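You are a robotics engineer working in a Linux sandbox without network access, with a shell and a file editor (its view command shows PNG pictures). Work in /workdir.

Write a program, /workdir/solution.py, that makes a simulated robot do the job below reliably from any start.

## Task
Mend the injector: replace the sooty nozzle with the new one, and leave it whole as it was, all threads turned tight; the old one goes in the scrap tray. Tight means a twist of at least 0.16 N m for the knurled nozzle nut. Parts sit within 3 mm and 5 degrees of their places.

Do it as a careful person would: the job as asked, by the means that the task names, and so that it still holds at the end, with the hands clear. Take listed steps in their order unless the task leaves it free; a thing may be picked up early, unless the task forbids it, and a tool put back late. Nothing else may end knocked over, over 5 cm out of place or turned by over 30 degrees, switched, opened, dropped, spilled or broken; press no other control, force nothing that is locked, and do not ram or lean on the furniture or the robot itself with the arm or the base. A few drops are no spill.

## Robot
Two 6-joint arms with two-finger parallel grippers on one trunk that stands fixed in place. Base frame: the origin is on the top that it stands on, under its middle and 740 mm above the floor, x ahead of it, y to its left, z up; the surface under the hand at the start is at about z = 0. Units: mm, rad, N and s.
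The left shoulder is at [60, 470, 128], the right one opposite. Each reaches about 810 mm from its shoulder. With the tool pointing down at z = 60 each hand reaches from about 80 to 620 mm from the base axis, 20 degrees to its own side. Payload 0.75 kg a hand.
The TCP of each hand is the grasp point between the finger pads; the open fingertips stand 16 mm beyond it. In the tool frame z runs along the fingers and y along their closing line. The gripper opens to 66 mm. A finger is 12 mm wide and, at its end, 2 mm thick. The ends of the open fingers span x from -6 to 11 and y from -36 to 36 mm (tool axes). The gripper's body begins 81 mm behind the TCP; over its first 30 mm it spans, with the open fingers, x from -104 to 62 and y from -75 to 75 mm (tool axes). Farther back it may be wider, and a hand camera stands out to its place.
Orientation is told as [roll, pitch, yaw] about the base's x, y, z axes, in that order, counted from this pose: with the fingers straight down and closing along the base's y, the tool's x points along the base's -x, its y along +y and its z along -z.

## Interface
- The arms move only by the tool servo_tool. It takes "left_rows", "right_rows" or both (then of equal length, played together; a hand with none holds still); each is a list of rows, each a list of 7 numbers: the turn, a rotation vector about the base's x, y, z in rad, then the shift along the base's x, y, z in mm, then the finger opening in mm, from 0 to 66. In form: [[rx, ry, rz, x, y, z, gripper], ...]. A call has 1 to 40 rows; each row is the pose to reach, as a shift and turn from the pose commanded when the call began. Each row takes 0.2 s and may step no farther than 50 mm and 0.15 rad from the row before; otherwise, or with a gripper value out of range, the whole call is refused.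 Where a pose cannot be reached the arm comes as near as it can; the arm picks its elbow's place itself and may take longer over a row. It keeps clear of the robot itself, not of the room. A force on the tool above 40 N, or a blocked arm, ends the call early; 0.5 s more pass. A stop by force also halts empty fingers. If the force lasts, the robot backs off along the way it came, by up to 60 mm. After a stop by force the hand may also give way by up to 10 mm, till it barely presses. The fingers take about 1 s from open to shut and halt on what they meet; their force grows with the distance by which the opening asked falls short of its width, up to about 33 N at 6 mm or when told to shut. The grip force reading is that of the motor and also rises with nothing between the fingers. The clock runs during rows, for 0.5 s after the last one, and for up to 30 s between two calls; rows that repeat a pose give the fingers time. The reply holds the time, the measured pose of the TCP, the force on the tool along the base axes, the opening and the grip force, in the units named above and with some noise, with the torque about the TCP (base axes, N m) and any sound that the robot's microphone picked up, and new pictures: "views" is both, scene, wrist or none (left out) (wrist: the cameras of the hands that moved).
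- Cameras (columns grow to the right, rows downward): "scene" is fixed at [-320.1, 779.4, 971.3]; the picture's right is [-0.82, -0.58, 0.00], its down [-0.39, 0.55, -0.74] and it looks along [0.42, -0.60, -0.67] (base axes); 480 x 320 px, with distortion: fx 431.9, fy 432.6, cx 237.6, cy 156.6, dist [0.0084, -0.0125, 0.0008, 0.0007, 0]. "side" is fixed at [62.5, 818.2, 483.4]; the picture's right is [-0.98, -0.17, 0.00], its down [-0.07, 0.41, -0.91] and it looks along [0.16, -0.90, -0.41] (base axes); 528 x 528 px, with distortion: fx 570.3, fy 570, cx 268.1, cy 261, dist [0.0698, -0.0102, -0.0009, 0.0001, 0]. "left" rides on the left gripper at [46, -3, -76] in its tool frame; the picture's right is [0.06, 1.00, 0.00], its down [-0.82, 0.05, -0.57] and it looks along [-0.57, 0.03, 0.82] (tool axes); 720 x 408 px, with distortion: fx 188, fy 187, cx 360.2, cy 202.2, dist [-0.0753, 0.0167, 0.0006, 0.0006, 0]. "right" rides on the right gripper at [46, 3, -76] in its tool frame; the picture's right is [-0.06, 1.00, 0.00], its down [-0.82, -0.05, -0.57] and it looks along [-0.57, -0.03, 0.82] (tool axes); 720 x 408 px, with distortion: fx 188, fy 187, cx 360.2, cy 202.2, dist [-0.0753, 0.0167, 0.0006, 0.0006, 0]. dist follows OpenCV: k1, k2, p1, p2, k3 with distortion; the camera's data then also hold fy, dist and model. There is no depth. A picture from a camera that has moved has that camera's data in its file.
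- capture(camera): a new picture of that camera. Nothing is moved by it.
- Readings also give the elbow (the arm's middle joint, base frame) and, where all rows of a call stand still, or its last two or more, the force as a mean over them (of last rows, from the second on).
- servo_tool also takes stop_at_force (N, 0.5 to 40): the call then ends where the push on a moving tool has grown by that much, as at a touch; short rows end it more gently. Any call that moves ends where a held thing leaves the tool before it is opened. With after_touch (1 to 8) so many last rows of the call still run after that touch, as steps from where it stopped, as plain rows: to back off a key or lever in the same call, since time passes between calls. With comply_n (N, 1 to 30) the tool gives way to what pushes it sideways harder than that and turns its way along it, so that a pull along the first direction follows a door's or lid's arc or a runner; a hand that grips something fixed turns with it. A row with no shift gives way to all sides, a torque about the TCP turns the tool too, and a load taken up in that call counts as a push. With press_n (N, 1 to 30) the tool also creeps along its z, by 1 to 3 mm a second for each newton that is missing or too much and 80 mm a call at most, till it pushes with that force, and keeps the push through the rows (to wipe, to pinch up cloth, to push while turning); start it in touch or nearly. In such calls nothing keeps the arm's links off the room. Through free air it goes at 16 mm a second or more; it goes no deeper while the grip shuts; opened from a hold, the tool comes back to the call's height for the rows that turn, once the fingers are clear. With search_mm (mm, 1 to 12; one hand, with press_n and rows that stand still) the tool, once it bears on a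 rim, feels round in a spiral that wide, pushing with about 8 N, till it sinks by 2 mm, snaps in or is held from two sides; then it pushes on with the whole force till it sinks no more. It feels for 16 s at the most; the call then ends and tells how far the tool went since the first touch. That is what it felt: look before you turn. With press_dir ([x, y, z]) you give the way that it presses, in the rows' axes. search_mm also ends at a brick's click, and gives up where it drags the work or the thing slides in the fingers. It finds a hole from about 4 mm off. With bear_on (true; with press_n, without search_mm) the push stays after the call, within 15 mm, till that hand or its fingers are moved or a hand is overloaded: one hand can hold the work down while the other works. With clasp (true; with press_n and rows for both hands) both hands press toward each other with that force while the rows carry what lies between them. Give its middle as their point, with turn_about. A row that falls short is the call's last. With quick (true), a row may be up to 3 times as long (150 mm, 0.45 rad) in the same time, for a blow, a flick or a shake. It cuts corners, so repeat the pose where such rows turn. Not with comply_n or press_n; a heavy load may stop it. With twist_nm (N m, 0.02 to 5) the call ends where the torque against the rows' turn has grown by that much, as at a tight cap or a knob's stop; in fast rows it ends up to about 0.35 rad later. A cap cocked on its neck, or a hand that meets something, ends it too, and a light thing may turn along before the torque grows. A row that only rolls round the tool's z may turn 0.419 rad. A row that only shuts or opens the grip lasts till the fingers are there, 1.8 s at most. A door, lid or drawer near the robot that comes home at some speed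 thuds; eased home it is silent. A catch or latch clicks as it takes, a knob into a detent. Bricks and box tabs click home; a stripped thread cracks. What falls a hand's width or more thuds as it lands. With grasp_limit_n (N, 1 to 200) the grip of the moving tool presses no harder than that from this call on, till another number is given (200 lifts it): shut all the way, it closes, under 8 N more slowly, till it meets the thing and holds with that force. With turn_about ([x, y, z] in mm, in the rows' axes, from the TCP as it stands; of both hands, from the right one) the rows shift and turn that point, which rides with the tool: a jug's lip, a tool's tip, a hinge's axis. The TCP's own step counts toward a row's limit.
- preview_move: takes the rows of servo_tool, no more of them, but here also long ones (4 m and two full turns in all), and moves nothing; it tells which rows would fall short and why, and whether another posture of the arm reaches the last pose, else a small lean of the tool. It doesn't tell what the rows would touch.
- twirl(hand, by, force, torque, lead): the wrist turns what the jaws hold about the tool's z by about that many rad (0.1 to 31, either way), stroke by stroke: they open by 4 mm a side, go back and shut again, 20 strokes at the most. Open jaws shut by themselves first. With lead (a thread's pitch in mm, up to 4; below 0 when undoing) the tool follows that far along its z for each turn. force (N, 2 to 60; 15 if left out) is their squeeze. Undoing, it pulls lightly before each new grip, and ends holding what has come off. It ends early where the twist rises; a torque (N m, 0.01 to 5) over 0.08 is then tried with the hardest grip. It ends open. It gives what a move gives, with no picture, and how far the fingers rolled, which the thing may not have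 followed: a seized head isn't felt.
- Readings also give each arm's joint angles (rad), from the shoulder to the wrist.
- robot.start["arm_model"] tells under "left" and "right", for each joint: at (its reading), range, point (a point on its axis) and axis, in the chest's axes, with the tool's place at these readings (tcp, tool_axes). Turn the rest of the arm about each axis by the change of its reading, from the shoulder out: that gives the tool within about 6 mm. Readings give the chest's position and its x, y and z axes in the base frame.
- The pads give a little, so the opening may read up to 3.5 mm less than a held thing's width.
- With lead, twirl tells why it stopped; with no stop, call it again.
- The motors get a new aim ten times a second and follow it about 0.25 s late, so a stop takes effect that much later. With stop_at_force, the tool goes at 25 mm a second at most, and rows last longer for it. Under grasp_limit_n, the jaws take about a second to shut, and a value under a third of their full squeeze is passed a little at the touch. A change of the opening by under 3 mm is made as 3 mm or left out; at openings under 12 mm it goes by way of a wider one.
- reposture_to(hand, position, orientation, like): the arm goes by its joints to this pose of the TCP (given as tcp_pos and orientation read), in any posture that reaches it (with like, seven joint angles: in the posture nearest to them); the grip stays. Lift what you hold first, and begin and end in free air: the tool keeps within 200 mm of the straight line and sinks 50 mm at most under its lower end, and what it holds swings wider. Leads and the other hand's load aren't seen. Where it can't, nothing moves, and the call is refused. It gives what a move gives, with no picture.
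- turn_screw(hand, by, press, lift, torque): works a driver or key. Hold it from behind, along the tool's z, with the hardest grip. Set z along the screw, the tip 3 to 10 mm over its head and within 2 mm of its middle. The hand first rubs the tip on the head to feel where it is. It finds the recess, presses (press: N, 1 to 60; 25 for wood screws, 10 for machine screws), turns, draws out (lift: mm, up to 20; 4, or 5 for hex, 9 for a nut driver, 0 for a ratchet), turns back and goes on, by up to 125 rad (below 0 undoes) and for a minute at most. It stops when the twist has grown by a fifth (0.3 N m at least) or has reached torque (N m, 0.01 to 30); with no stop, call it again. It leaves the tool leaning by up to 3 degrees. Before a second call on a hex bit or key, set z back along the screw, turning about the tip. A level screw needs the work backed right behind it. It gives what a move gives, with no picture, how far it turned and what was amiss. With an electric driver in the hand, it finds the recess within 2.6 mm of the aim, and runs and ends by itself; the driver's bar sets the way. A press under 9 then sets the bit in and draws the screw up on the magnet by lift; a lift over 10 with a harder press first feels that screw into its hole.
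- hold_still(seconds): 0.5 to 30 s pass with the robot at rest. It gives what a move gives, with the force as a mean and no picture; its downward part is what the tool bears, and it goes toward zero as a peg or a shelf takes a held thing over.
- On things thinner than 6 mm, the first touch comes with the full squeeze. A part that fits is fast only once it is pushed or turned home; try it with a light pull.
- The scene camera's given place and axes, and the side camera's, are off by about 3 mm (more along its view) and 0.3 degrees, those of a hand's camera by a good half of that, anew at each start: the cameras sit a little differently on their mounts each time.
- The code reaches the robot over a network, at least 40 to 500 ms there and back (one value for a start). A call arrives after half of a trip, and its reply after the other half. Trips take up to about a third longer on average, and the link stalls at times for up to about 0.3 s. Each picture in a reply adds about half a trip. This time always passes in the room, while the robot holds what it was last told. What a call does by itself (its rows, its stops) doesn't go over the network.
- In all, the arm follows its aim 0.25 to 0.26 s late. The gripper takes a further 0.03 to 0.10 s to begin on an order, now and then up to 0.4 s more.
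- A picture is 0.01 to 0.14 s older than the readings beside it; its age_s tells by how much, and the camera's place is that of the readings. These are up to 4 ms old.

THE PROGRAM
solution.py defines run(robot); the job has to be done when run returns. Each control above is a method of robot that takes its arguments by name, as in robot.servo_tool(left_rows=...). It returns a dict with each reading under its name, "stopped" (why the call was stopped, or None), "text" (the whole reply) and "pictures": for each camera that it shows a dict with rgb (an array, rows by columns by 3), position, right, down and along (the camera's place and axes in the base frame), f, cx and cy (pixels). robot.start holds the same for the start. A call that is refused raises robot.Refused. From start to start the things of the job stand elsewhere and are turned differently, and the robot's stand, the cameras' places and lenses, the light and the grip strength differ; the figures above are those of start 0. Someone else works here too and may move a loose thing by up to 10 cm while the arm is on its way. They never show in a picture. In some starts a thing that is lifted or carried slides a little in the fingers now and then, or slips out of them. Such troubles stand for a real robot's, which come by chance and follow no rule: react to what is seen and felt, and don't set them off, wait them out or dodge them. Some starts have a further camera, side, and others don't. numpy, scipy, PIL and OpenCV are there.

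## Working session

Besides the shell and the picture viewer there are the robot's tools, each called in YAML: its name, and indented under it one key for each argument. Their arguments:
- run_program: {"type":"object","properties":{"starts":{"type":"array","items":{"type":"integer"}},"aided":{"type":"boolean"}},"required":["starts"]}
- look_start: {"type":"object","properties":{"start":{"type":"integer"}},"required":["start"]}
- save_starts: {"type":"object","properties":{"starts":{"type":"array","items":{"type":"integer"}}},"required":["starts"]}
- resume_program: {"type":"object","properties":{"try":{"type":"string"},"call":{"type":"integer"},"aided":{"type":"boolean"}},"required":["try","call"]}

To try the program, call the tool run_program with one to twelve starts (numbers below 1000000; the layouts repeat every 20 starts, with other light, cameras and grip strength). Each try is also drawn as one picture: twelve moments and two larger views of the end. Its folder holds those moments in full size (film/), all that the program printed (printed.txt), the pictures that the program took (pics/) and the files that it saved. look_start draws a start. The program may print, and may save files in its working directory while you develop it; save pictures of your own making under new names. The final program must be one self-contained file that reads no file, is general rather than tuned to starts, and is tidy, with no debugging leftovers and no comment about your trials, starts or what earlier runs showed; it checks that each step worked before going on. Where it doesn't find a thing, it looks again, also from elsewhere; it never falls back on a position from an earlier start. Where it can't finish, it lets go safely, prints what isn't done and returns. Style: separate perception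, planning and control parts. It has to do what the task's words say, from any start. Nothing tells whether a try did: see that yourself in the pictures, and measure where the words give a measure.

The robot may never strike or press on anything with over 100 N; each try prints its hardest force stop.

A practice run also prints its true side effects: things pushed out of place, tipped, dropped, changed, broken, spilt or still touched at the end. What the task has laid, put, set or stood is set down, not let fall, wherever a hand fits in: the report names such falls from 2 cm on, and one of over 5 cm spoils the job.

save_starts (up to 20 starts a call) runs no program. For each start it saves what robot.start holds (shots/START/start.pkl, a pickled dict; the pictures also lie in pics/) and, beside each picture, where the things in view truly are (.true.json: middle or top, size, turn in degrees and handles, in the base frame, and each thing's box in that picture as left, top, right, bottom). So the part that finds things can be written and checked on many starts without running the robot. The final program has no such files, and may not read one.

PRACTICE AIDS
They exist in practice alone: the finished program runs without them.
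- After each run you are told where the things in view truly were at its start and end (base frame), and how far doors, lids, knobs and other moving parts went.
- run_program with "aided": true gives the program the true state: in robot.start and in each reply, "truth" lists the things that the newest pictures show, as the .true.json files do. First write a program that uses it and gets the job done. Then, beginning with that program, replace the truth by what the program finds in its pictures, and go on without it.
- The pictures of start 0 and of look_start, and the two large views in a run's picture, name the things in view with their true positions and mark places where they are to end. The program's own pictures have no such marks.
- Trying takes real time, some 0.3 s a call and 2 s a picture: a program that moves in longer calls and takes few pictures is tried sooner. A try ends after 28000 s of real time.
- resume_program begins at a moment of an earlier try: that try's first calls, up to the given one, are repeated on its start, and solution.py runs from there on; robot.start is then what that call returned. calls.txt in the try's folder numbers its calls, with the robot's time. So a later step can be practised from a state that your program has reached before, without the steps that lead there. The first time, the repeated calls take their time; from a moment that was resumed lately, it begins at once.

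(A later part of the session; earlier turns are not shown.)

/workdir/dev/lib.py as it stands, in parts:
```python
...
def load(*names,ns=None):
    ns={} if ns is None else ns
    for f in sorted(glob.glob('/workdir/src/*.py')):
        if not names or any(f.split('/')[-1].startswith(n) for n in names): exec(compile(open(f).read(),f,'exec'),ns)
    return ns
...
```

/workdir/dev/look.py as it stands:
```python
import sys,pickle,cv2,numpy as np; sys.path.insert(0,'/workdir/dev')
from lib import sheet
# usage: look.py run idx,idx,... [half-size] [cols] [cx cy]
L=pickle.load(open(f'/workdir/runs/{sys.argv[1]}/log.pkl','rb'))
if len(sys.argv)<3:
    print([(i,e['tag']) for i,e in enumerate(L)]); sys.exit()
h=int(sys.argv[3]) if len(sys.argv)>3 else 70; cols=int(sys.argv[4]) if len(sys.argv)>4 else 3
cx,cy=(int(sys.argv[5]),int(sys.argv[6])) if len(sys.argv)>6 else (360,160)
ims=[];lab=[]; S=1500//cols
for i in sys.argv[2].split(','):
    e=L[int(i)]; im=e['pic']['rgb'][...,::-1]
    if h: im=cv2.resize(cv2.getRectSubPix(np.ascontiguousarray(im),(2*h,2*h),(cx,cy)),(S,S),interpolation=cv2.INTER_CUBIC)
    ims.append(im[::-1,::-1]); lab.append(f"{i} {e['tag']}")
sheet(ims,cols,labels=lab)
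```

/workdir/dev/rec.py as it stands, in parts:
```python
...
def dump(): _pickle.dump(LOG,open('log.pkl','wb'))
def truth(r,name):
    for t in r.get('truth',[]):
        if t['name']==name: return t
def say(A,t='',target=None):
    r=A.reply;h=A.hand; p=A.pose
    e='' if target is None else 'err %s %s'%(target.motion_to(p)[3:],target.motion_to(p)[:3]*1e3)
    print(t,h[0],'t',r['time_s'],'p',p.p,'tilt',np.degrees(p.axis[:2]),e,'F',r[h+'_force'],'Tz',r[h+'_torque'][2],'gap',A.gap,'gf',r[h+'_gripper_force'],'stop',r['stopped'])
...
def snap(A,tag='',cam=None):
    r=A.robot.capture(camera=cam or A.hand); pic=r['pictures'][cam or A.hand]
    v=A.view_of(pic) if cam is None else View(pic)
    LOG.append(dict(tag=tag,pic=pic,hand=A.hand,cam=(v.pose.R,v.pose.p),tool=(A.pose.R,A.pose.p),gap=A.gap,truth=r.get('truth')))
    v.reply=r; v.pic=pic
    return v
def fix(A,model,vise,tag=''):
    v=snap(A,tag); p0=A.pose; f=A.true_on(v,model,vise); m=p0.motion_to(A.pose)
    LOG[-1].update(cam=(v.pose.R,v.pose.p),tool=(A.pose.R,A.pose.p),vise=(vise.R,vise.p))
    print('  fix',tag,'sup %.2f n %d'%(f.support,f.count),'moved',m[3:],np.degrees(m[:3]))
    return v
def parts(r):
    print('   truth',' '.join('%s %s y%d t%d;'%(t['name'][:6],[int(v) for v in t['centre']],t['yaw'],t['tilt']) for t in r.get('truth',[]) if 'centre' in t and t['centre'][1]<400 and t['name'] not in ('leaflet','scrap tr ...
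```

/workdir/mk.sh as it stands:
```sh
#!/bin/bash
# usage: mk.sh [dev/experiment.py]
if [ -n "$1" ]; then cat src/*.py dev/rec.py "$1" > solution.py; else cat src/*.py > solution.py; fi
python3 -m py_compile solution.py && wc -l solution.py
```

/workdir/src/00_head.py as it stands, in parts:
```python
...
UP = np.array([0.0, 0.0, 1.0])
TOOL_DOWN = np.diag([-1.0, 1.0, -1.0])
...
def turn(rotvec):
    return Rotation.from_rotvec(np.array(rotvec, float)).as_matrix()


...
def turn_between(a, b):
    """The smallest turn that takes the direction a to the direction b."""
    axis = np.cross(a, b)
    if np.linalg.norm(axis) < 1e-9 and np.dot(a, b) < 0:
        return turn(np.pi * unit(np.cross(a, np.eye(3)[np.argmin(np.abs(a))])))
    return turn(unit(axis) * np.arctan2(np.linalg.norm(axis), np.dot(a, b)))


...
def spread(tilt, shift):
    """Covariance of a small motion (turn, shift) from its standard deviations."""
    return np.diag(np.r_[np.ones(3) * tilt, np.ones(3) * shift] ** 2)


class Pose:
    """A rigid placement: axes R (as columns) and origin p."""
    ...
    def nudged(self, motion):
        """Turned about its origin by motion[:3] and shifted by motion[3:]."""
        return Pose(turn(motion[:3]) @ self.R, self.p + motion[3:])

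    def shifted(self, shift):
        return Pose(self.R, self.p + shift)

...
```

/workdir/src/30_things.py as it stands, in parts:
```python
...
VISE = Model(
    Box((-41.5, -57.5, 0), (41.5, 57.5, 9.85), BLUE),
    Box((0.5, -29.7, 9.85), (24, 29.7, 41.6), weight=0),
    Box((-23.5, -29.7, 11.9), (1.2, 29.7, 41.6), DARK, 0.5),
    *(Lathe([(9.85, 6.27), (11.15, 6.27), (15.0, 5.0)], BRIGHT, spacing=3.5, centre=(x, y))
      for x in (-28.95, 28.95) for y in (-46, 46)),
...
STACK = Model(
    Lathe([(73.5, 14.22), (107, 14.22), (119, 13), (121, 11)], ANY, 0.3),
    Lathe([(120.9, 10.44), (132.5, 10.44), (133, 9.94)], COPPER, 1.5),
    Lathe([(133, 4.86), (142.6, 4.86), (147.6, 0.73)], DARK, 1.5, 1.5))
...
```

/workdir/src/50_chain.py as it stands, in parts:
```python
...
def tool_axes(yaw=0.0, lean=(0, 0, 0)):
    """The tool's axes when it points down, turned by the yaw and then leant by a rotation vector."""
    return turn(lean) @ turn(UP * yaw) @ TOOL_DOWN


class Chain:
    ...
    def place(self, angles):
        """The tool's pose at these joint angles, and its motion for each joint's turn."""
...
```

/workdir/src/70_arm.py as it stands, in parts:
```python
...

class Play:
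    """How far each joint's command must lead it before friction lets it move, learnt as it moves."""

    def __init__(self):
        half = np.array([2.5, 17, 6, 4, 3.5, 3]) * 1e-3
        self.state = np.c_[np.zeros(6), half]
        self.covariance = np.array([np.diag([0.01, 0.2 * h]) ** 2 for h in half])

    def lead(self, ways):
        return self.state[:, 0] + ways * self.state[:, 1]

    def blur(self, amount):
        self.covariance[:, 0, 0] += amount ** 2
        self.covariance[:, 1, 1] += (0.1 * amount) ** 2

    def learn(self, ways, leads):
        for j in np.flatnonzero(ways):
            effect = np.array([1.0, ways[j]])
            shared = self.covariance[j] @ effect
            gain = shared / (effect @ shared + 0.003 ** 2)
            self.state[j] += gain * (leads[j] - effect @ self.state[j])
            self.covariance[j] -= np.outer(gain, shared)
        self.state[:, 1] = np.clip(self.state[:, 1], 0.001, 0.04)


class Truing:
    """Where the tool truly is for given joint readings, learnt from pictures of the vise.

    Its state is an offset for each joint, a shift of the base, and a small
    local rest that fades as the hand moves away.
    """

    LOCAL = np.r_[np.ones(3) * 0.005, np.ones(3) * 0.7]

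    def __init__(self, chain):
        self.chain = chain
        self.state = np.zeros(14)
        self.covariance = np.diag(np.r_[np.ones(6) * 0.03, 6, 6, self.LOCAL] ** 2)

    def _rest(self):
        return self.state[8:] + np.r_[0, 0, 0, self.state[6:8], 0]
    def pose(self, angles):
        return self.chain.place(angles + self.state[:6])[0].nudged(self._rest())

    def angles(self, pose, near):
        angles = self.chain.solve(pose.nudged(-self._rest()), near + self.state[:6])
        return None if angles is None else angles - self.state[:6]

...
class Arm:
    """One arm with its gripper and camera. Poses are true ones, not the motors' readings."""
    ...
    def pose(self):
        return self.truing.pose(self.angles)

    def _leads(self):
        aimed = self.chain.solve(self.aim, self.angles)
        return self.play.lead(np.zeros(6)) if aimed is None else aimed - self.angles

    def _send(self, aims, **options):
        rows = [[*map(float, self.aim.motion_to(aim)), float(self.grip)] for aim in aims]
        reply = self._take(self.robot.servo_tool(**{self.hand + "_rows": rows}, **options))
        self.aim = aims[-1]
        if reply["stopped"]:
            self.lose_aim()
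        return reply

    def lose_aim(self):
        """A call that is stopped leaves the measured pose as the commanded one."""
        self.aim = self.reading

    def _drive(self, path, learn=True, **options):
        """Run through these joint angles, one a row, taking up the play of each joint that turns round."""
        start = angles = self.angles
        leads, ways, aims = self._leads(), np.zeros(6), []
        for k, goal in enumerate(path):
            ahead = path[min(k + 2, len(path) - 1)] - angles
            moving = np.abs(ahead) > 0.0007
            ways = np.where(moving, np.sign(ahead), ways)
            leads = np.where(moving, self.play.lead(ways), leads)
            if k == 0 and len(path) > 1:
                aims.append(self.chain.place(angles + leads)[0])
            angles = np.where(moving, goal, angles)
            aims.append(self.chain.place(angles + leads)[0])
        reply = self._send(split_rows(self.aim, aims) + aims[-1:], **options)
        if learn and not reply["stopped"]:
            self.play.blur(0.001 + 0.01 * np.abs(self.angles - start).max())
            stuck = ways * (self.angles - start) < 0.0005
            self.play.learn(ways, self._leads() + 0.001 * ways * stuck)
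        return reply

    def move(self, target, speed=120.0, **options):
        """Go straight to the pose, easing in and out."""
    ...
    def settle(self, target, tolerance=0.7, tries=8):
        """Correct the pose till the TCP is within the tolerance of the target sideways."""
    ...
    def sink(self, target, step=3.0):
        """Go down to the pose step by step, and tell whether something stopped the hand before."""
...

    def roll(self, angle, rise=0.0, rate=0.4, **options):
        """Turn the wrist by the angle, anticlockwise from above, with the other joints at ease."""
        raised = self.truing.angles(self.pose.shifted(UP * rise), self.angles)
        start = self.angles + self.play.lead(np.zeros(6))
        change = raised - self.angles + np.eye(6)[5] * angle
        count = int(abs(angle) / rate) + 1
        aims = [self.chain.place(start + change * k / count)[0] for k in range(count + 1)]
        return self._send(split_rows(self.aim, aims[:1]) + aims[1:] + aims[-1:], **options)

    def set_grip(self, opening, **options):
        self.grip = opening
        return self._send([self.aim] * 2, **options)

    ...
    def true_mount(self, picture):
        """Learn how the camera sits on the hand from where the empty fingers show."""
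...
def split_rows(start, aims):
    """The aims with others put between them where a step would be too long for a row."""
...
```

```bash
cd /workdir && python3 dev/look.py 009_start0; python3 - <<'EOF'
import pickle
L=pickle.load(open('/workdir/runs/009_start0/log.pkl','rb'))
print([t for t in L[-1]['truth']])
EOF
tail -22 runs/009_start0/printed.txt | head -6 | cut -c1-200; python3 dev/look.py 009_start0 3,27,28,30,32,33,34,35 65 4
```

```text
[(0, ''), (1, ''), (2, ''), (3, 'sleeve up'), (4, 'sleeve low'), (5, 'sleeve down'), (6, 'sleeve left'), (7, 'no sleeve'), (8, 'at nut'), (9, 'back'), (10, 'turned'), (11, 'turned'), (12, 'back'), (13, 'turned'), (14, 'turned'), (15, 'back'), (16, 'turned'), (17, 'turned'), (18, 'back'), (19, 'turned'), (20, 'turned'), (21, 'back'), (22, 'turned'), (23, 'turned'), (24, 'back'), (25, 'turned'), (26, 'turned'), (27, 'lift'), (28, 'lift'), (29, 'lift'), (30, 'lift'), (31, 'lift'), (32, 'lift'), (33, 'lift'), (34, 'lift'), (35, 'lift')]
[{'name': 'nozzle spacer', 'centre': [275.0, 50.0, 90.0], 'size': [19.0, 19.0, 23.0], 'yaw': -89.0, 'tilt': 0, 'foot_top_z': [78.0, 101.0]}, {'name': 'new nozzle', 'centre': [330.0, -35.0, 27.0], 'size': [19.0, 19.0, 54.0], 'yaw': -24.0, 'tilt': 0, 'foot_top_z': [0.0, 54.0]}, {'name': 'copper sealing sleeve', 'centre': [350.0, 72.0, 6.0], 'size': [21.0, 21.0, 12.0], 'yaw': -43.0, 'tilt': 180, 'foot_top_z': [0.0, 12.0]}, {'name': 'knurled nozzle nut', 'centre': [276.0, 47.0, 174.0], 'size': [29.0, 29.0, 48.0], 'yaw': 57.0, 'tilt': 2, 'foot_top_z': [150.0, 199.0]}, {'name': 'sooty nozzle', 'centre': [275.0, 49.0, 121.0], 'size': [19.0, 19.0, 54.0], 'yaw': -90.0, 'tilt': 0, 'foot_top_z': [94.0, 148.0]}, {'name': 'scrap', 'top': [203.0, 234.0, 4.0], 'size': [124.0, 94.0], 'yaw': -89.0}, {'name': 'scrap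 tray', 'centre': [203.0, 234.0, 13.0], 'size': [130.0, 100.0, 25.0], 'yaw': -89.0, 'tilt': 0, 'foot_top_z': [0.0, 25.0]}, {'name': 'leaflet', 'centre': [566.0, -75.0, 133.0], 'size': [420.0, 193.0, 265.0], 'yaw': -100.0, 'tilt': 0, 'foot_top_z': [0.0, 265.0]}]
   truth new no [330, -35, 27] y-24 t0; copper [350, 72, 6] y-43 t180; knurle [275, 50, 103] y-76 t1; sooty  [275, 50, 121] y-90 t0;
turned 2.30 l t 154.4 p [275.72  52.93 114.46] tilt [ 1.15 -3.3 ]  F [-3.8, 11.5, -3.0] Tz -0.03 gap 28.1 gf 32.5 stop None
   truth new no [330, -35, 27] y-24 t0; copper [350, 72, 6] y-43 t180; knurle [275, 52, 104] y56 t5; sooty  [276, 53, 122] y-90 t5;
pulled l t 155.9 p [275.44  52.92 117.19] tilt [ 1.64 -3.92]  F [6.1, -11.7, -2.7] Tz 0.01 gap 28.1 gf 32.6 stop None
lift l t 158.2 p [275.18  50.61 120.81] tilt [ 1.4  -0.98] err [ 0.18  0.61 -1.37] [-17.05 -24.48  -0.36] F [-6.0, 12.8, -4.6] Tz -0.03 gap 28.1 gf 33.2 stop None
   truth new no [330, -35, 27] y-24 t0; copper [350, 72, 6] y-43 t180; knurle [275, 50, 111] y56 t2; sooty  [275, 50, 121] y-90 t0;
```

View /workdir/v/a.png

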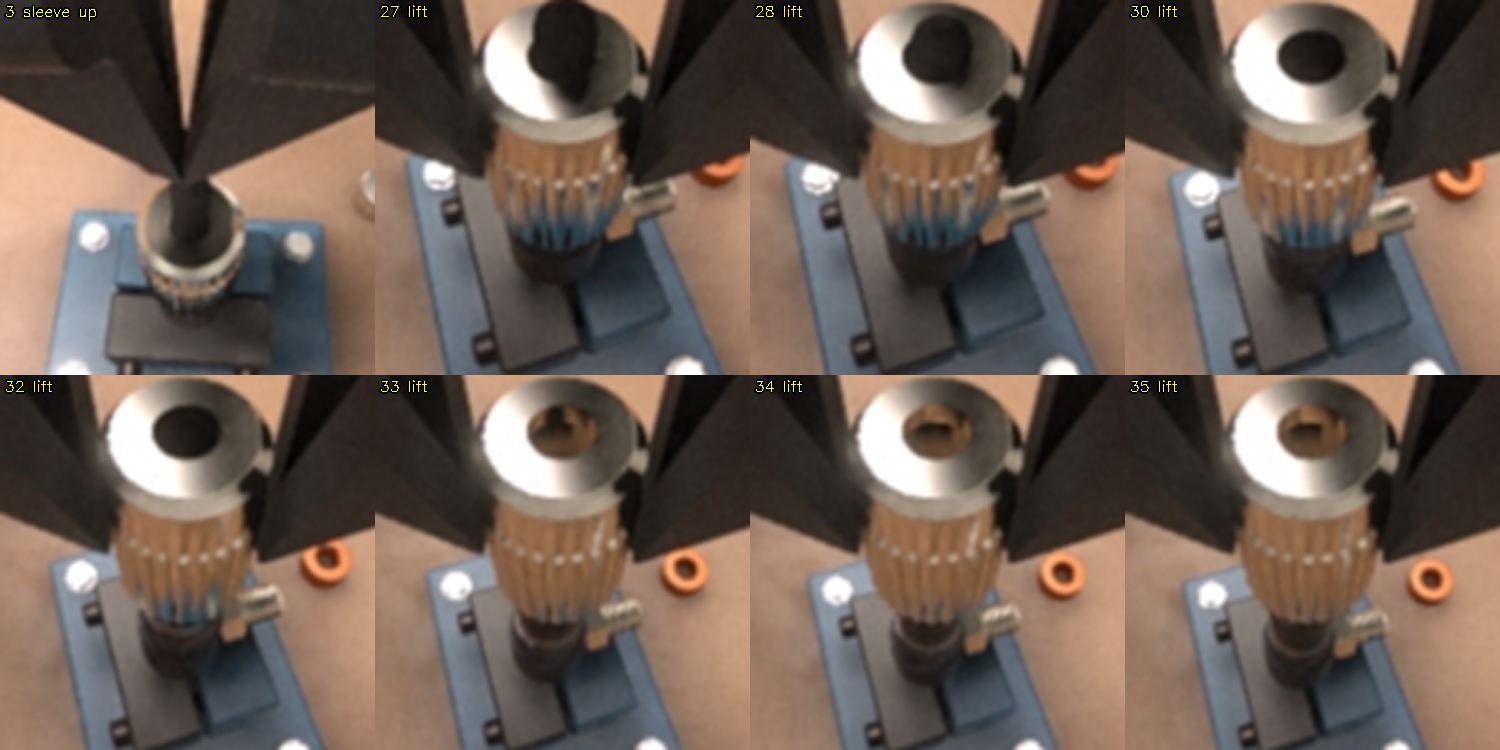

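```bash
cd /workdir
python3 - <<'EOF'
s=open('src/70_arm.py').read()
a=s.index('class Play:'); b=s.index('class Truing:')
s=s[:a]+'''class Play:
    """How far each joint's command must lead it before it moves, learnt as it moves.

    Its state is each joint's sag, half of its play from friction, and the error
    in the commanded pose as it is kept here (a turn in the tool's axes, a shift).
    """

    def __init__(self):
        half = np.array([2.5, 17, 6, 4, 3.5, 3]) * 1e-3
        self.state = np.r_[np.array([0, -8, -6, 0, -4, 0]) * 1e-3, half]
        self.covariance = np.diag(np.r_[np.full(6, 0.008), 0.2 * half, np.full(3, 0.003), np.full(3, 2.0)] ** 2)

    def lead(self, ways):
        return self.state[:6] + ways * self.state[6:]

    def least_lead(self):
        return np.clip(0, self.lead(-1), self.lead(1))

    def blur(self, travel):
        self.covariance += np.diag(np.r_[np.full(6, 0.0005 + 0.01 * travel), np.full(6, 0.0002), np.zeros(6)] ** 2)

    def lose_aim(self):
        self.covariance[12:], self.covariance[:, 12:] = 0, 0
        self.covariance[12:, 12:] = spread(0.012, 4)

    def learn(self, ways, leads, noise, aim, jacobian):
        """Take in the leads that were found after a free move, and return the corrected aim."""
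        in_base = np.eye(6)
        in_base[:3, :3] = aim.R
        effect = np.c_[np.eye(6), np.diag(ways), -np.linalg.pinv(jacobian, 1e-5) @ in_base]
        shared = self.covariance @ effect.T
        gain = shared @ np.linalg.inv(effect @ shared + np.diag(noise ** 2))
        step = gain @ (leads - self.lead(ways))
        self.covariance -= gain @ shared.T
        self.state += step[:12]
        self.state[6:] = np.clip(self.state[6:], 0.001, 0.04)
        return aim.nudged(in_base @ step[12:])


'''+s[b:]
s=s.replace('''        self.aim = self.reading

''','''        self.aim = self.chain.place(self.angles + self.play.least_lead())[0]
        self.play.lose_aim()

    def _learn(self, ways, noise, travel):
        self.play.blur(travel)
        self.aim = self.play.learn(ways, self._leads(), noise, self.aim, self.chain.place(self.angles)[1])

''')
s=s.replace('''            self.play.blur(0.001 + 0.01 * np.abs(self.angles - start).max())
            stuck = ways * (self.angles - start) < 0.0005
            self.play.learn(ways, self._leads() + 0.001 * ways * stuck)
''','''            self._learn(ways, np.where(ways, 0.0025, 1), np.abs(self.angles - start)[:5].max())
''')
s=s.replace("def roll(self, angle, rise=0.0, rate=0.4, **options):","def roll(self, angle, rise=0.0, rate=0.4, learn=False, **options):")
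s=s.replace('''        return self._send(split_rows(self.aim, aims[:1]) + aims[1:] + aims[-1:], **options)
''','''        reply = self._send(split_rows(self.aim, aims[:1]) + aims[1:] + aims[-1:], **options)
        if learn and not reply["stopped"]:
            self._learn(np.eye(6)[5] * np.sign(angle), self.play.state[6:], 0)
        return reply
''')
open('src/70_arm.py','w').write(s)
EOF
cat > dev/e6.py <<'EOF'
def run(robot):
    try: go(robot)
    finally: dump()
def go(robot):
    c=np.array(truth(robot.start,'sooty nozzle')['centre']); vise=Pose(None,(c[0],c[1],0))
    new=np.array(truth(robot.start,'new nozzle')['centre'])-c; tray=np.array(truth(robot.start,'scrap')['top'])-c
    hand='left' if c[1]>0 else 'right'; sg=1 if hand=='left' else -1
    A=Arm(robot,hand); B=Arm(robot,'right' if hand=='left' else 'left')
    B.move(Pose(TOOL_DOWN,(250,-sg*380,320)),200)
    A.true_mount(robot.start['pictures'][hand])
    M=VISE+STACK
    at=lambda z,dx=0,dy=0,R=TOOL_DOWN:Pose(R,(c[0]+dx,c[1]+dy,z))
    def to(t,speed=100,tag='',tol=0.7):
        A.move(t,speed); t0=A.reply['time_s']; A.settle(t,tol); say(A,tag+' n=%d'%round((A.reply['time_s']-t0)/1.05),t)
    def lift(zs,dx=0,dy=0,tag='lift'):
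        for z in zs:
            t=at(z,dx,dy,R=turn_between(A.pose.axis,-UP)@A.pose.R); A.move(t,25); say(A,tag,t)
    def sides(tag,z,p=(0,0),mod=VISE):
        for d,pitch,yaw in ((25,-0.75,0),(10,-0.9,-0.9*sg)):
            R=turn(UP*yaw)@tool_axes(0,(0,pitch,0)); o=turn(UP*yaw)@[-d,0,0]
            A.move(at(z+60,p[0]+o[0]*2,p[1]+o[1]*2,R)); A.move(at(z,p[0]+o[0],p[1]+o[1],R),60); fix(A,mod,vise,tag); A.move(at(z+60,p[0]+o[0]*2,p[1]+o[1]*2,R))
    A.move(at(205,-20,sg*30)); v=fix(A,M,vise); A.true_mount(v.pic)
    A.move(at(175)); fix(A,M,vise)
    A.grip=40; to(at(138.5,2.5),60,'sleeve'); fix(A,M,vise); 
    A.set_grip(0,grasp_limit_n=20); say(A,'gripped')
    lift((145,155,175),2.5); parts(snap(A,'sleeve up').reply)
    s1=(-110,sg*60); s2=(-110,0)
    A.move(at(175,*s1)); A.move(at(30,*s1)); parts(snap(A,'sleeve low').reply)
    print(A.sink(at(8,*s1))); say(A,'down'); parts(snap(A,'sleeve down').reply)
    A.set_grip(50); A.move(at(45,*s1),60); parts(snap(A,'sleeve left').reply); A.move(at(175,*s1))
    A.move(at(175)); fix(A,VISE,vise,'no sleeve'); A.grip=42
    to(at(106),40,'nut'); fix(A,VISE,vise,'at nut')
    z=106
    for i in range(8):
        A.roll(-2.3-A.angles[5],learn=True)
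        say(A,'back',at(z,R=A.pose.R)); R=turn_between(A.pose.axis,-UP)@A.pose.R; fix(A,VISE,vise,'back'); A.settle(at(z,R=R)); say(A,'settled',at(z,R=R))
        A.set_grip(0,grasp_limit_n=200); say(A,'gripped'); z0=A.pose.p[2]
        A.roll(4.6,1.2); say(A,'turned %.2f'%A.angles[5]); parts(snap(A,'turned').reply)
        z1=A.pose.p[2]; A.move(A.pose.shifted(UP*4),learn=False); say(A,'pulled'); z2=A.pose.p[2]
        if z2-z1>2: break
        A.roll(0); A.set_grip(42); say(A,'opened'); z+=1
    lift(np.arange(A.pose.p[2]+6,195,10)); parts(snap(A,'lifted').reply)
    A.roll(1.05-A.angles[5],learn=True)
    A.move(at(190,*s2)); parts(snap(A,'nut high').reply); A.move(at(48,*s2)); parts(snap(A,'nut low').reply)
    print(A.sink(at(20,*s2))); say(A,'down'); parts(snap(A,'nut down').reply)
    A.set_grip(60); A.move(at(75,*s2),60); parts(snap(A,'nut left').reply); A.move(at(100,-110,30),60); parts(snap(A,'nut left').reply); A.move(at(190,*s2))
    A.move(at(175)); fix(A,VISE,vise,'bare'); sides('bare',125)
    A.move(at(175)); A.grip=30; to(at(135,2),40,'nozzle'); fix(A,VISE,vise,'at nozzle')
    A.set_grip(0,grasp_limit_n=20); say(A,'gripped'); parts(snap(A,'nozzle gripped').reply)
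    lift((140,146,155,175),2); parts(snap(A,'nozzle up').reply)
    A.move(at(175,*tray[:2])); parts(snap(A,'over tray').reply); A.move(at(58,*tray[:2])); print(A.sink(at(30,*tray[:2]))); say(A,'down'); 
    A.set_grip(40); A.move(at(100,*tray[:2]),60); parts(snap(A,'in tray').reply); A.move(at(175,*tray[:2]))
    A.grip=66; A.move(at(175)); fix(A,VISE,vise,'spacer'); A.move(at(125)); fix(A,VISE,vise,'spacer'); A.move(at(100)); fix(A,VISE,vise,'spacer'); A.move(at(150)); sides('spacer',105)
    A.move(at(175))
EOF
./mk.sh dev/e6.py
```

```text
918 solution.py
```

run_program:
  starts: [0]
  aided: true

```text
start 0: the program ran to its end; ended at 275 s after 184 calls; force stops 0; side effects: none; picture: runs/010_start0/film.png
truly, at the start (base frame, mm): new nozzle middle [330.0, -35.0, 27.0], turned -24.0 degrees; copper sealing sleeve middle [275.0, 50.0, 127.0], turned -90.0 degrees; knurled nozzle nut middle [275.0, 50.0, 97.0], turned -90.0 degrees; sooty nozzle middle [275.0, 50.0, 121.0], turned -90.0 degrees; scrap top [203.0, 234.0, 4.0], turned -89.0 degrees; scrap tray middle [203.0, 234.0, 13.0], turned -89.0 degrees; leaflet middle [566.0, -75.0, 133.0], turned -100.0 degrees; pump vane middle [290.0, 593.0, 16.0], turned -90.0 degrees; drive gear middle [370.0, 614.0, 29.0], turned -90.0 degrees
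truly, at the end (base frame, mm): nozzle spacer middle [275.0, 50.0, 90.0], turned -90.0 degrees; new nozzle middle [330.0, -35.0, 27.0], turned -24.0 degrees; copper sealing sleeve middle [162.0, 108.0, 6.0], turned -91.0 degrees; knurled nozzle nut middle [163.0, 48.0, 24.0], turned -21.0 degrees; sooty nozzle middle [200.0, 232.0, 31.0], turned -91.0 degrees; scrap top [203.0, 234.0, 4.0], turned -89.0 degrees; scrap tray middle [203.0, 234.0, 13.0], turned -89.0 degrees; leaflet middle [566.0, -75.0, 133.0], turned -100.0 degrees
24] y-21 t0; sooty  [275, 50, 121] y-91 t0;
   truth nozzle [275, 50, 90] y-90 t0; new no [330, -35, 27] y-24 t0; copper [162, 108, 6] y-91 t0; knurle [163, 48, 24] y-21 t0; sooty  [275, 50, 121] y-91 t0;
  fix bare sup 0.86 n 180 moved [-0.12  0.1  -0.13] [ 0.01 -0.12  0.03]
  fix bare sup 0.89 n 158 moved [-0.85 -0.92  0.54] [-0.39 -0.19 -0.25]
  fix bare sup 0.66 n 91 moved [-1.22  0.4  -1.26] [ 0.05  0.22 -0.31]
nozzle n=5 l t 216.3 p [277.16  50.38 135.23] tilt [0.1  0.03] err [0.16 0.38 0.23] [ 0.56 -1.71  4.09] F [6.7, -13.7, 2.0] Tz 0.01 gap 29.9 gf 0.0 stop None
  fix at nozzle sup 0.86 n 177 moved [-0.41  0.01  0.1 ] [-0.03 -0.05  0.04]
gripped l t 218.6 p [276.66  50.58 134.11] tilt [ 0.21 -0.23]  F [7.8, -14.0, 0.9] Tz -0.02 gap 8.4 gf 20.1 stop None
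   truth nozzle [275, 50, 90] y-90 t0; new no [330, -35, 27] y-24 t0; copper [162, 108, 6] y-91 t0; knurle [163, 48, 24] y-21 t0; sooty  [275, 51, 121] y-91 t0;
lift l t 220.3 p [276.75  49.72 138.94] tilt [-0.14 -0.06] err [-0.25 -0.28 -1.06] [-1.02  2.42  1.13] F [-4.4, 10.9, -3.6] Tz -0.01 gap 8.4 gf 20.5 stop None
lift l t 221.8 p [277.56  49.57 146.06] tilt [0.09 0.18] err [ 0.56 -0.43  0.06] [ 3.12 -1.66  3.22] F [-0.8, -0.4, -7.0] Tz 0.06 gap 8.4 gf 21.0 stop None
lift l t 223.5 p [277.07  50.22 152.59] tilt [-0.02  0.41] err [ 0.07  0.22 -2.41] [7.13 0.42 0.16] F [0.8, -2.8, -7.1] Tz 0.01 gap 8.4 gf 20.7 stop None
lift l t 225.8 p [277.24  49.87 174.48] tilt [-0.03  0.3 ] err [ 0.24 -0.13 -0.52] [5.21 0.45 0.36] F [0.2, -0.5, -7.5] Tz -0.01 gap 8.4 gf 20.4 stop None
   truth nozzle [275, 50, 90] y-90 t0; new no [330, -35, 27] y-24 t0; copper [162, 108, 6] y-91 t0; knurle [163, 48, 24] y-21 t0; sooty  [276, 50, 161] y-91 t0;
   truth nozzle [275, 50, 90] y-90 t0; new no [330, -35, 27] y-24 t0; copper [162, 108, 6] y-91 t0; knurle [163, 48, 24] y-21 t0; sooty  [201, 234, 169] y-91 t1;
True
down l t 237.4 p [203.86 232.37  43.08] tilt [-0.02 -0.16]  F [0.3, -0.9, 17.2] Tz 0.01 gap 8.4 gf 20.0 stop None
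   truth new no [330, -35, 27] y-24 t0; copper [162, 108, 6] y-91 t0; knurle [163, 48, 24] y-21 t0; sooty  [200, 232, 31] y-91 t0;
  fix spacer sup 0.87 n 185 moved [-0.77 -0.03 -0.16] [-0.05  0.24  0.03]
  fix spacer sup 0.86 n 185 moved [ 0.09 -0.08  0.02] [ 0.06 -0.2  -0.07]
  fix spacer sup 0.85 n 179 moved [-0.45  0.03 -0.2 ] [ 0.02 -0.07 -0.02]
  fix spacer sup 0.86 n 177 moved [ 0.07 -0.54  0.17] [-0.13 -0.12 -0.  ]
  fix spacer sup 0.65 n 98 moved [ 0.37 -0.24 -0.41] [-0.08 -0.   -0.07]
```

```bash
cd /workdir && cat runs/010_start0/printed.txt | cut -c1-170 | sed 's/new no \[330, -35, 27\] y-24 t0;//; s/stop None//; s/ gf [0-9.]*//' | head -90
```

```text
  fix  sup 0.80 n 239 moved [3.97 7.75 2.91] [ 1.46  0.62 -0.67]
  fix  sup 0.78 n 244 moved [-0.2  -0.9  -0.16] [0.09 0.02 0.01]
sleeve n=0 l t 11.2 p [277.23  50.43 139.23] tilt [ 0.11 -0.06] err [-0.27  0.43  0.73] [-1.11 -1.92 -2.95] F [0.3, -2.0, 4.9] Tz 0.0 gap 40.0 
  fix  sup 0.76 n 237 moved [-0.33 -0.51 -0.39] [ 0.15  0.13 -0.04]
gripped l t 13.6 p [276.8   50.03 138.44] tilt [-0.13  0.09]  F [-0.7, 0.7, 5.7] Tz 0.07 gap 20.0 
lift l t 15.1 p [278.    50.07 142.36] tilt [0.1  0.26] err [ 0.5   0.07 -2.64] [ 4.48 -1.82  0.12] F [-1.5, 0.5, -7.7] Tz 0.01 gap 20.0 
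lift l t 17.0 p [277.79  50.17 153.58] tilt [0.11 0.25] err [ 0.29  0.17 -1.42] [ 4.3  -1.95 -1.85] F [0.3, -1.7, -6.4] Tz 0.01 gap 20.0 
lift l t 19.3 p [278.34  49.05 175.49] tilt [-0.16 -0.12] err [ 0.84 -0.95  0.49] [-2.04  2.79  0.18] F [0.4, -2.4, -6.8] Tz 0.0 gap 20.0 
   truth  copper [277, 49, 165] y-90 t1; knurle [275, 50, 97] y-90 t0; sooty  [275, 50, 121] y-90 t0;
   truth  copper [163, 111, 19] y-90 t0; knurle [275, 50, 97] y-90 t0; sooty  [275, 50, 121] y-90 t0;
True
down l t 32.5 p [165.21 109.27  15.66] tilt [-0.15 -0.18]  F [-0.8, 2.4, 15.5] Tz 0.0 gap 20.0 
   truth  copper [162, 108, 6] y-91 t0; knurle [275, 50, 97] y-90 t0; sooty  [275, 50, 121] y-90 t0;
   truth  copper [162, 108, 6] y-91 t0; knurle [275, 50, 97] y-90 t0; sooty  [275, 50, 121] y-90 t0;
  fix no sleeve sup 0.83 n 181 moved [-0.25  0.18 -0.09] [ 0.05 -0.07 -0.05]
nut n=1 l t 47.0 p [275.5   50.18 105.75] tilt [0.17 0.13] err [ 0.5   0.18 -0.25] [ 2.31 -2.89  2.9 ] F [7.1, -13.6, 0.0] Tz 0.01 gap 41.2 
  fix at nut sup 0.80 n 153 moved [-0.53 -0.8  -0.03] [ 0.02 -0.13 -0.03]
back l t 50.3 p [275.05  49.81 108.31] tilt [0.1  0.34] err [ 0.05 -0.19  2.31] [0. 0. 0.] F [-3.4, 6.1, -1.7] Tz 0.0 gap 41.2 
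  fix back sup 0.83 n 142 moved [ 0.5  -0.39 -0.09] [0.07 0.11 0.02]
settled l t 52.9 p [275.24  49.92 107.19] tilt [0.09 0.14] err [ 0.24 -0.08  1.19] [ 2.44 -1.6  -0.77] F [6.7, -14.3, 1.4] Tz 0.01 gap 41.2 
gripped l t 54.1 p [275.14  50.01 106.84] tilt [ 0.35 -0.23]  F [5.1, -10.8, 0.3] Tz -0.01 gap 27.8 
turned 2.29 l t 57.6 p [274.78  50.14 107.68] tilt [ 0.5  -0.31]  F [1.4, -2.8, -0.7] Tz -0.09 gap 27.8 
   truth  copper [162, 108, 6] y-91 t0; knurle [275, 50, 98] y172 t0; sooty  [275, 50, 121] y-90 t0;
pulled l t 59.0 p [274.88  50.24 108.19] tilt [ 0.47 -0.24]  F [5.1, -10.8, -13.1] Tz -0.04 gap 27.8 
opened l t 61.5 p [275.18  50.64 108.09] tilt [ 0.5  -0.18]  F [1.5, -3.1, -2.3] Tz 0.0 gap 41.8 
back l t 65.0 p [274.75  50.26 107.98] tilt [ 0.45 -0.34] err [-0.25  0.26  0.98] [0. 0. 0.] F [5.1, -9.8, 2.7] Tz 0.01 gap 41.8 
  fix back sup 0.82 n 143 moved [ 0.1  -0.08 -0.25] [ 0.05  0.16 -0.16]
settled l t 65.0 p [274.85  50.18 107.73] tilt [ 0.29 -0.28] err [-0.15  0.18  0.73] [-4.95 -5.02 -2.79] F [5.1, -9.8, 2.7] Tz 0.01 gap 41.8 
gripped l t 66.9 p [274.74  50.48 107.73] tilt [ 0.14 -0.37]  F [-1.0, -1.2, 0.0] Tz -0.01 gap 28.1 
turned 2.29 l t 70.4 p [275.2   50.93 108.59] tilt [ 0.42 -0.35]  F [-2.3, 4.6, -1.9] Tz -0.05 gap 28.1 
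   truth  copper [162, 108, 6] y-91 t0; knurle [275, 50, 100] y76 t0; sooty  [275, 50, 121] y-90 t0;
pulled l t 71.7 p [275.11  50.94 108.9 ] tilt [ 0.47 -0.24]  F [-2.9, 4.6, -18.1] Tz 0.01 gap 28.1 
opened l t 74.3 p [275.51  50.94 108.91] tilt [ 0.5  -0.19]  F [-2.7, 6.5, -2.9] Tz 0.02 gap 42.0 
back l t 77.8 p [274.9   51.14 108.12] tilt [ 0.31 -0.23] err [-0.1   1.14  0.12] [0. 0. 0.] F [-0.6, 0.4, -2.4] Tz 0.04 gap 42.0 
  fix back sup 0.83 n 144 moved [ 0.3  -0.32 -0.01] [0.13 0.09 0.04]
settled l t 85.6 p [275.36  49.55 107.32] tilt [ 0.04 -0.14] err [ 0.36 -0.45 -0.68] [-2.36 -0.66 -6.35] F [0.5, 0.3, 0.7] Tz 0.03 gap 42.0 
gripped l t 87.1 p [275.54  50.05 107.23] tilt [-0.06 -0.05]  F [1.2, -1.1, 1.4] Tz -0.03 gap 28.1 
turned 2.29 l t 90.6 p [275.1   50.13 108.44] tilt [ 0.18 -0.09]  F [5.0, -8.8, 1.0] Tz -0.04 gap 28.1 
   truth  copper [162, 108, 6] y-91 t0; knurle [275, 50, 101] y-21 t0; sooty  [275, 50, 121] y-90 t0;
pulled l t 91.9 p [275.    50.54 109.56] tilt [0.11 0.06]  F [-3.9, 7.1, -23.9] Tz -0.04 gap 28.1 
opened l t 94.4 p [274.9   50.54 109.36] tilt [0.14 0.11]  F [4.8, -7.4, 0.2] Tz -0.01 gap 42.0 
back l t 97.9 p [274.48  51.15 108.88] tilt [-0.04  0.19] err [-0.52  1.15 -0.12] [0. 0. 0.] F [-2.3, 5.0, -4.0] Tz 0.0 gap 42.0 
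  fix back sup 0.82 n 148 moved [ 0.09 -0.09 -0.07] [0.13 0.09 0.02]
settled l t 99.4 p [274.78  50.56 109.09] tilt [-0.03  0.23] err [-0.22  0.56  0.09] [4.05 0.54 0.37] F [-1.4, 2.6, -1.5] Tz 0.01 gap 42.0 
gripped l t 100.8 p [274.97  50.06 109.39] tilt [-0.06  0.12]  F [-0.9, 1.5, 0.6] Tz -0.03 gap 28.1 
turned 2.30 l t 104.3 p [275.13  50.42 110.33] tilt [ 0.23 -0.02]  F [-0.9, 2.5, -0.5] Tz -0.09 gap 28.1 
   truth  copper [162, 108, 6] y-91 t0; knurle [275, 50, 102] y-118 t0; sooty  [275, 50, 121] y-90 t0;
pulled l t 105.6 p [275.03  50.33 110.94] tilt [0.22 0.11]  F [-2.1, 5.4, -17.8] Tz -0.02 gap 28.1 
opened l t 108.2 p [274.94  50.63 110.95] tilt [0.27 0.21]  F [1.4, -2.9, -0.9] Tz -0.01 gap 42.0 
back l t 111.6 p [274.54  50.84 110.94] tilt [0.27 0.13] err [-0.46  0.84  0.94] [0. 0. 0.] F [-1.6, 2.5, -2.7] Tz 0.02 gap 42.0 
  fix back sup 0.81 n 152 moved [ 0.22 -0.26 -0.23] [0.12 0.05 0.09]
settled l t 118.5 p [275.01  50.2  111.44] tilt [0.07 0.1 ] err [0.01 0.2  1.44] [ 1.69 -1.17  4.26] F [-2.1, 3.3, -1.4] Tz 0.02 gap 42.0 
gripped l t 119.9 p [275.82  49.71 111.62] tilt [ 0.46 -0.01]  F [2.9, -4.4, 0.9] Tz -0.02 gap 27.8 
turned 2.30 l t 123.6 p [275.02  49.57 112.86] tilt [ 0.61 -0.09]  F [0.5, -1.4, -3.0] Tz -0.05 gap 27.8 
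   truth  copper [162, 108, 6] y-91 t0; knurle [275, 50, 103] y145 t0; sooty  [275, 50, 121] y-90 t0;
pulled l t 125.0 p [274.92  49.58 112.96] tilt [ 0.61 -0.09]  F [0.0, 0.5, -18.7] Tz -0.09 gap 27.8 
opened l t 127.5 p [274.72  49.48 112.86] tilt [ 0.64 -0.04]  F [2.2, -2.5, -1.1] Tz -0.05 gap 41.8 
back l t 130.9 p [274.51  49.39 113.17] tilt [ 0.59 -0.12] err [-0.49 -0.61  2.17] [0. 0. 0.] F [2.1, -5.3, -0.3] Tz 0.01 gap 41.8 
  fix back sup 0.80 n 150 moved [ 0.07 -0.11 -0.12] [ 0.11  0.13 -0.  ]
settled l t 140.2 p [274.83  51.37 111.92] tilt [-0.22  0.28] err [-0.17  1.37  0.92] [4.95 3.78 5.92] F [-1.9, 3.7, 1.9] Tz 0.04 gap 41.8 
gripped l t 141.7 p [273.84  50.48 111.81] tilt [-0.13  0.14]  F [-1.6, 1.6, 4.7] Tz 0.0 gap 28.1 
turned 2.30 l t 145.1 p [275.12  51.44 112.5 ] tilt [0.27 0.24]  F [2.0, -4.1, -0.1] Tz -0.03 gap 28.1 
   truth  copper [162, 108, 6] y-91 t0; knurle [275, 50, 103] y46 t1; sooty  [275, 50, 121] y-90 t0;
pulled l t 146.5 p [274.81  52.27 116.03] tilt [0.17 0.46]  F [2.3, -0.4, -7.6] Tz -0.03 gap 28.1 
lift l t 148.0 p [274.18  51.29 120.73] tilt [-0.15  0.28] err [-0.82  1.29 -1.3 ] [4.9  2.61 1.9 ] F [-0.5, -0.5, -7.4] Tz 0.01 gap 28.1 
lift l t 149.9 p [275.24  49.48 132.44] tilt [-0.19  0.17] err [ 0.24 -0.52  0.41] [3.02 3.36 0.09] F [3.2, -7.4, -2.8] Tz 0.01 gap 28.1 
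lift l t 151.7 p [275.6   50.93 141.82] tilt [ 0.01 -0.09] err [ 0.6   0.93 -0.22] [-1.64 -0.15  0.18] F [0.4, -2.0, -7.3] Tz 0.04 gap 28.1 
lift l t 153.4 p [276.17  49.91 152.13] tilt [ 0.01 -0.09] err [ 1.17 -0.09  0.1 ] [-1.64 -0.17  0.1 ] F [0.9, -3.2, -6.7] Tz -0.04 gap 28.1 
lift l t 155.1 p [275.44  50.88 161.63] tilt [ 0.01 -0.09] err [ 0.44  0.88 -0.4 ] [-1.65 -0.17 -0.92] F [1.5, -1.4, -7.6] Tz -0.02 gap 28.1 
lift l t 156.8 p [274.92  49.87 171.18] tilt [-0.04  0.24] err [-0.08 -0.13 -0.85] [4.16 0.62 1.07] F [-6.9, 14.1, -6.0] Tz -0.03 gap 28.1 
lift l t 158.4 p [274.79  50.04 181.19] tilt [0.01 0.34] err [-0.21  0.04 -0.84] [ 6.02 -0.15  0.12] F [0.9, -1.6, -7.3] Tz 0.0 gap 28.1 
lift l t 160.3 p [274.24  49.82 192.16] tilt [-0.25  0.01] err [-0.76 -0.18  0.13] [ 0.24  4.34 -0.02] F [0.9, -3.6, -6.6] Tz 0.08 gap 28.1 
   truth nozzle [275, 50, 90] y-90 t0;  copper [162, 108, 6] y-91 t0; knurle [274, 49, 183] y46 t1; sooty  [275, 49, 121] y-90 t0;
   truth  copper [162, 108, 6] y-91 t0; knurle [164, 52, 182] y-21 t1; sooty  [275, 49, 121] y-90 t0;
   truth nozzle [275, 50, 90] y-90 t0;  copper [162, 108, 6] y-91 t0; knurle [162, 50, 39] y-21 t1; sooty  [275, 49, 121] y-90 t0;
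True
down l t 176.5 p [164.83  48.56  32.17] tilt [ 0.02 -0.44]  F [0.7, -5.9, 14.7] Tz -0.04 gap 28.1 
   truth  copper [162, 108, 6] y-91 t0; knurle [163, 48, 24] y-21 t0; sooty  [278, 50, 122] y-91 t5;
   truth nozzle [275, 50, 90] y-90 t0;  copper [162, 108, 6] y-91 t0; knurle [163, 48, 24] y-21 t0; sooty  [275, 50, 121] y-91 t0;
   truth nozzle [275, 50, 90] y-90 t0;  copper [162, 108, 6] y-91 t0; knurle [163, 48, 24] y-21 t0; sooty  [275, 50, 121] y-91 t0;
  fix bare sup 0.86 n 180 moved [-0.12  0.1  -0.13] [ 0.01 -0.12  0.03]
  fix bare sup 0.89 n 158 moved [-0.85 -0.92  0.54] [-0.39 -0.19 -0.25]
  fix bare sup 0.66 n 91 moved [-1.22  0.4  -1.26] [ 0.05  0.22 -0.31]
nozzle n=5 l t 216.3 p [277.16  50.38 135.23] tilt [0.1  0.03] err [0.16 0.38 0.23] [ 0.56 -1.71  4.09] F [6.7, -13.7, 2.0] Tz 0.01 gap 29.9 
  fix at nozzle sup 0.86 n 177 moved [-0.41  0.01  0.1 ] [-0.03 -0.05  0.04]
gripped l t 218.6 p [276.66  50.58 134.11] tilt [ 0.21 -0.23]  F [7.8, -14.0, 0.9] Tz -0.02 gap 8.4 
   truth nozzle [275, 50, 90] y-90 t0;  copper [162, 108, 6] y-91 t0; knurle [163, 48, 24] y-21 t0; sooty  [275, 51, 121] y-91 t0;
lift l t 220.3 p [276.75  49.72 138.94] tilt [-0.14 -0.06] err [-0.25 -0.28 -1.06] [-1.02  2.42  1.13] F [-4.4, 10.9, -3.6] Tz -0.01 gap 8.4 
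lift l t 221.8 p [277.56  49.57 146.06] tilt [0.09 0.18] err [ 0.56 -0.43  0.06] [ 3.12 -1.66  3.22] F [-0.8, -0.4, -7.0] Tz 0.06 gap 8.4 
lift l t 223.5 p [277.07  50.22 152.59] tilt [-0.02  0.41] err [ 0.07  0.22 -2.41] [7.13 0.42 0.16] F [0.8, -2.8, -7.1] Tz 0.01 gap 8.4 
```

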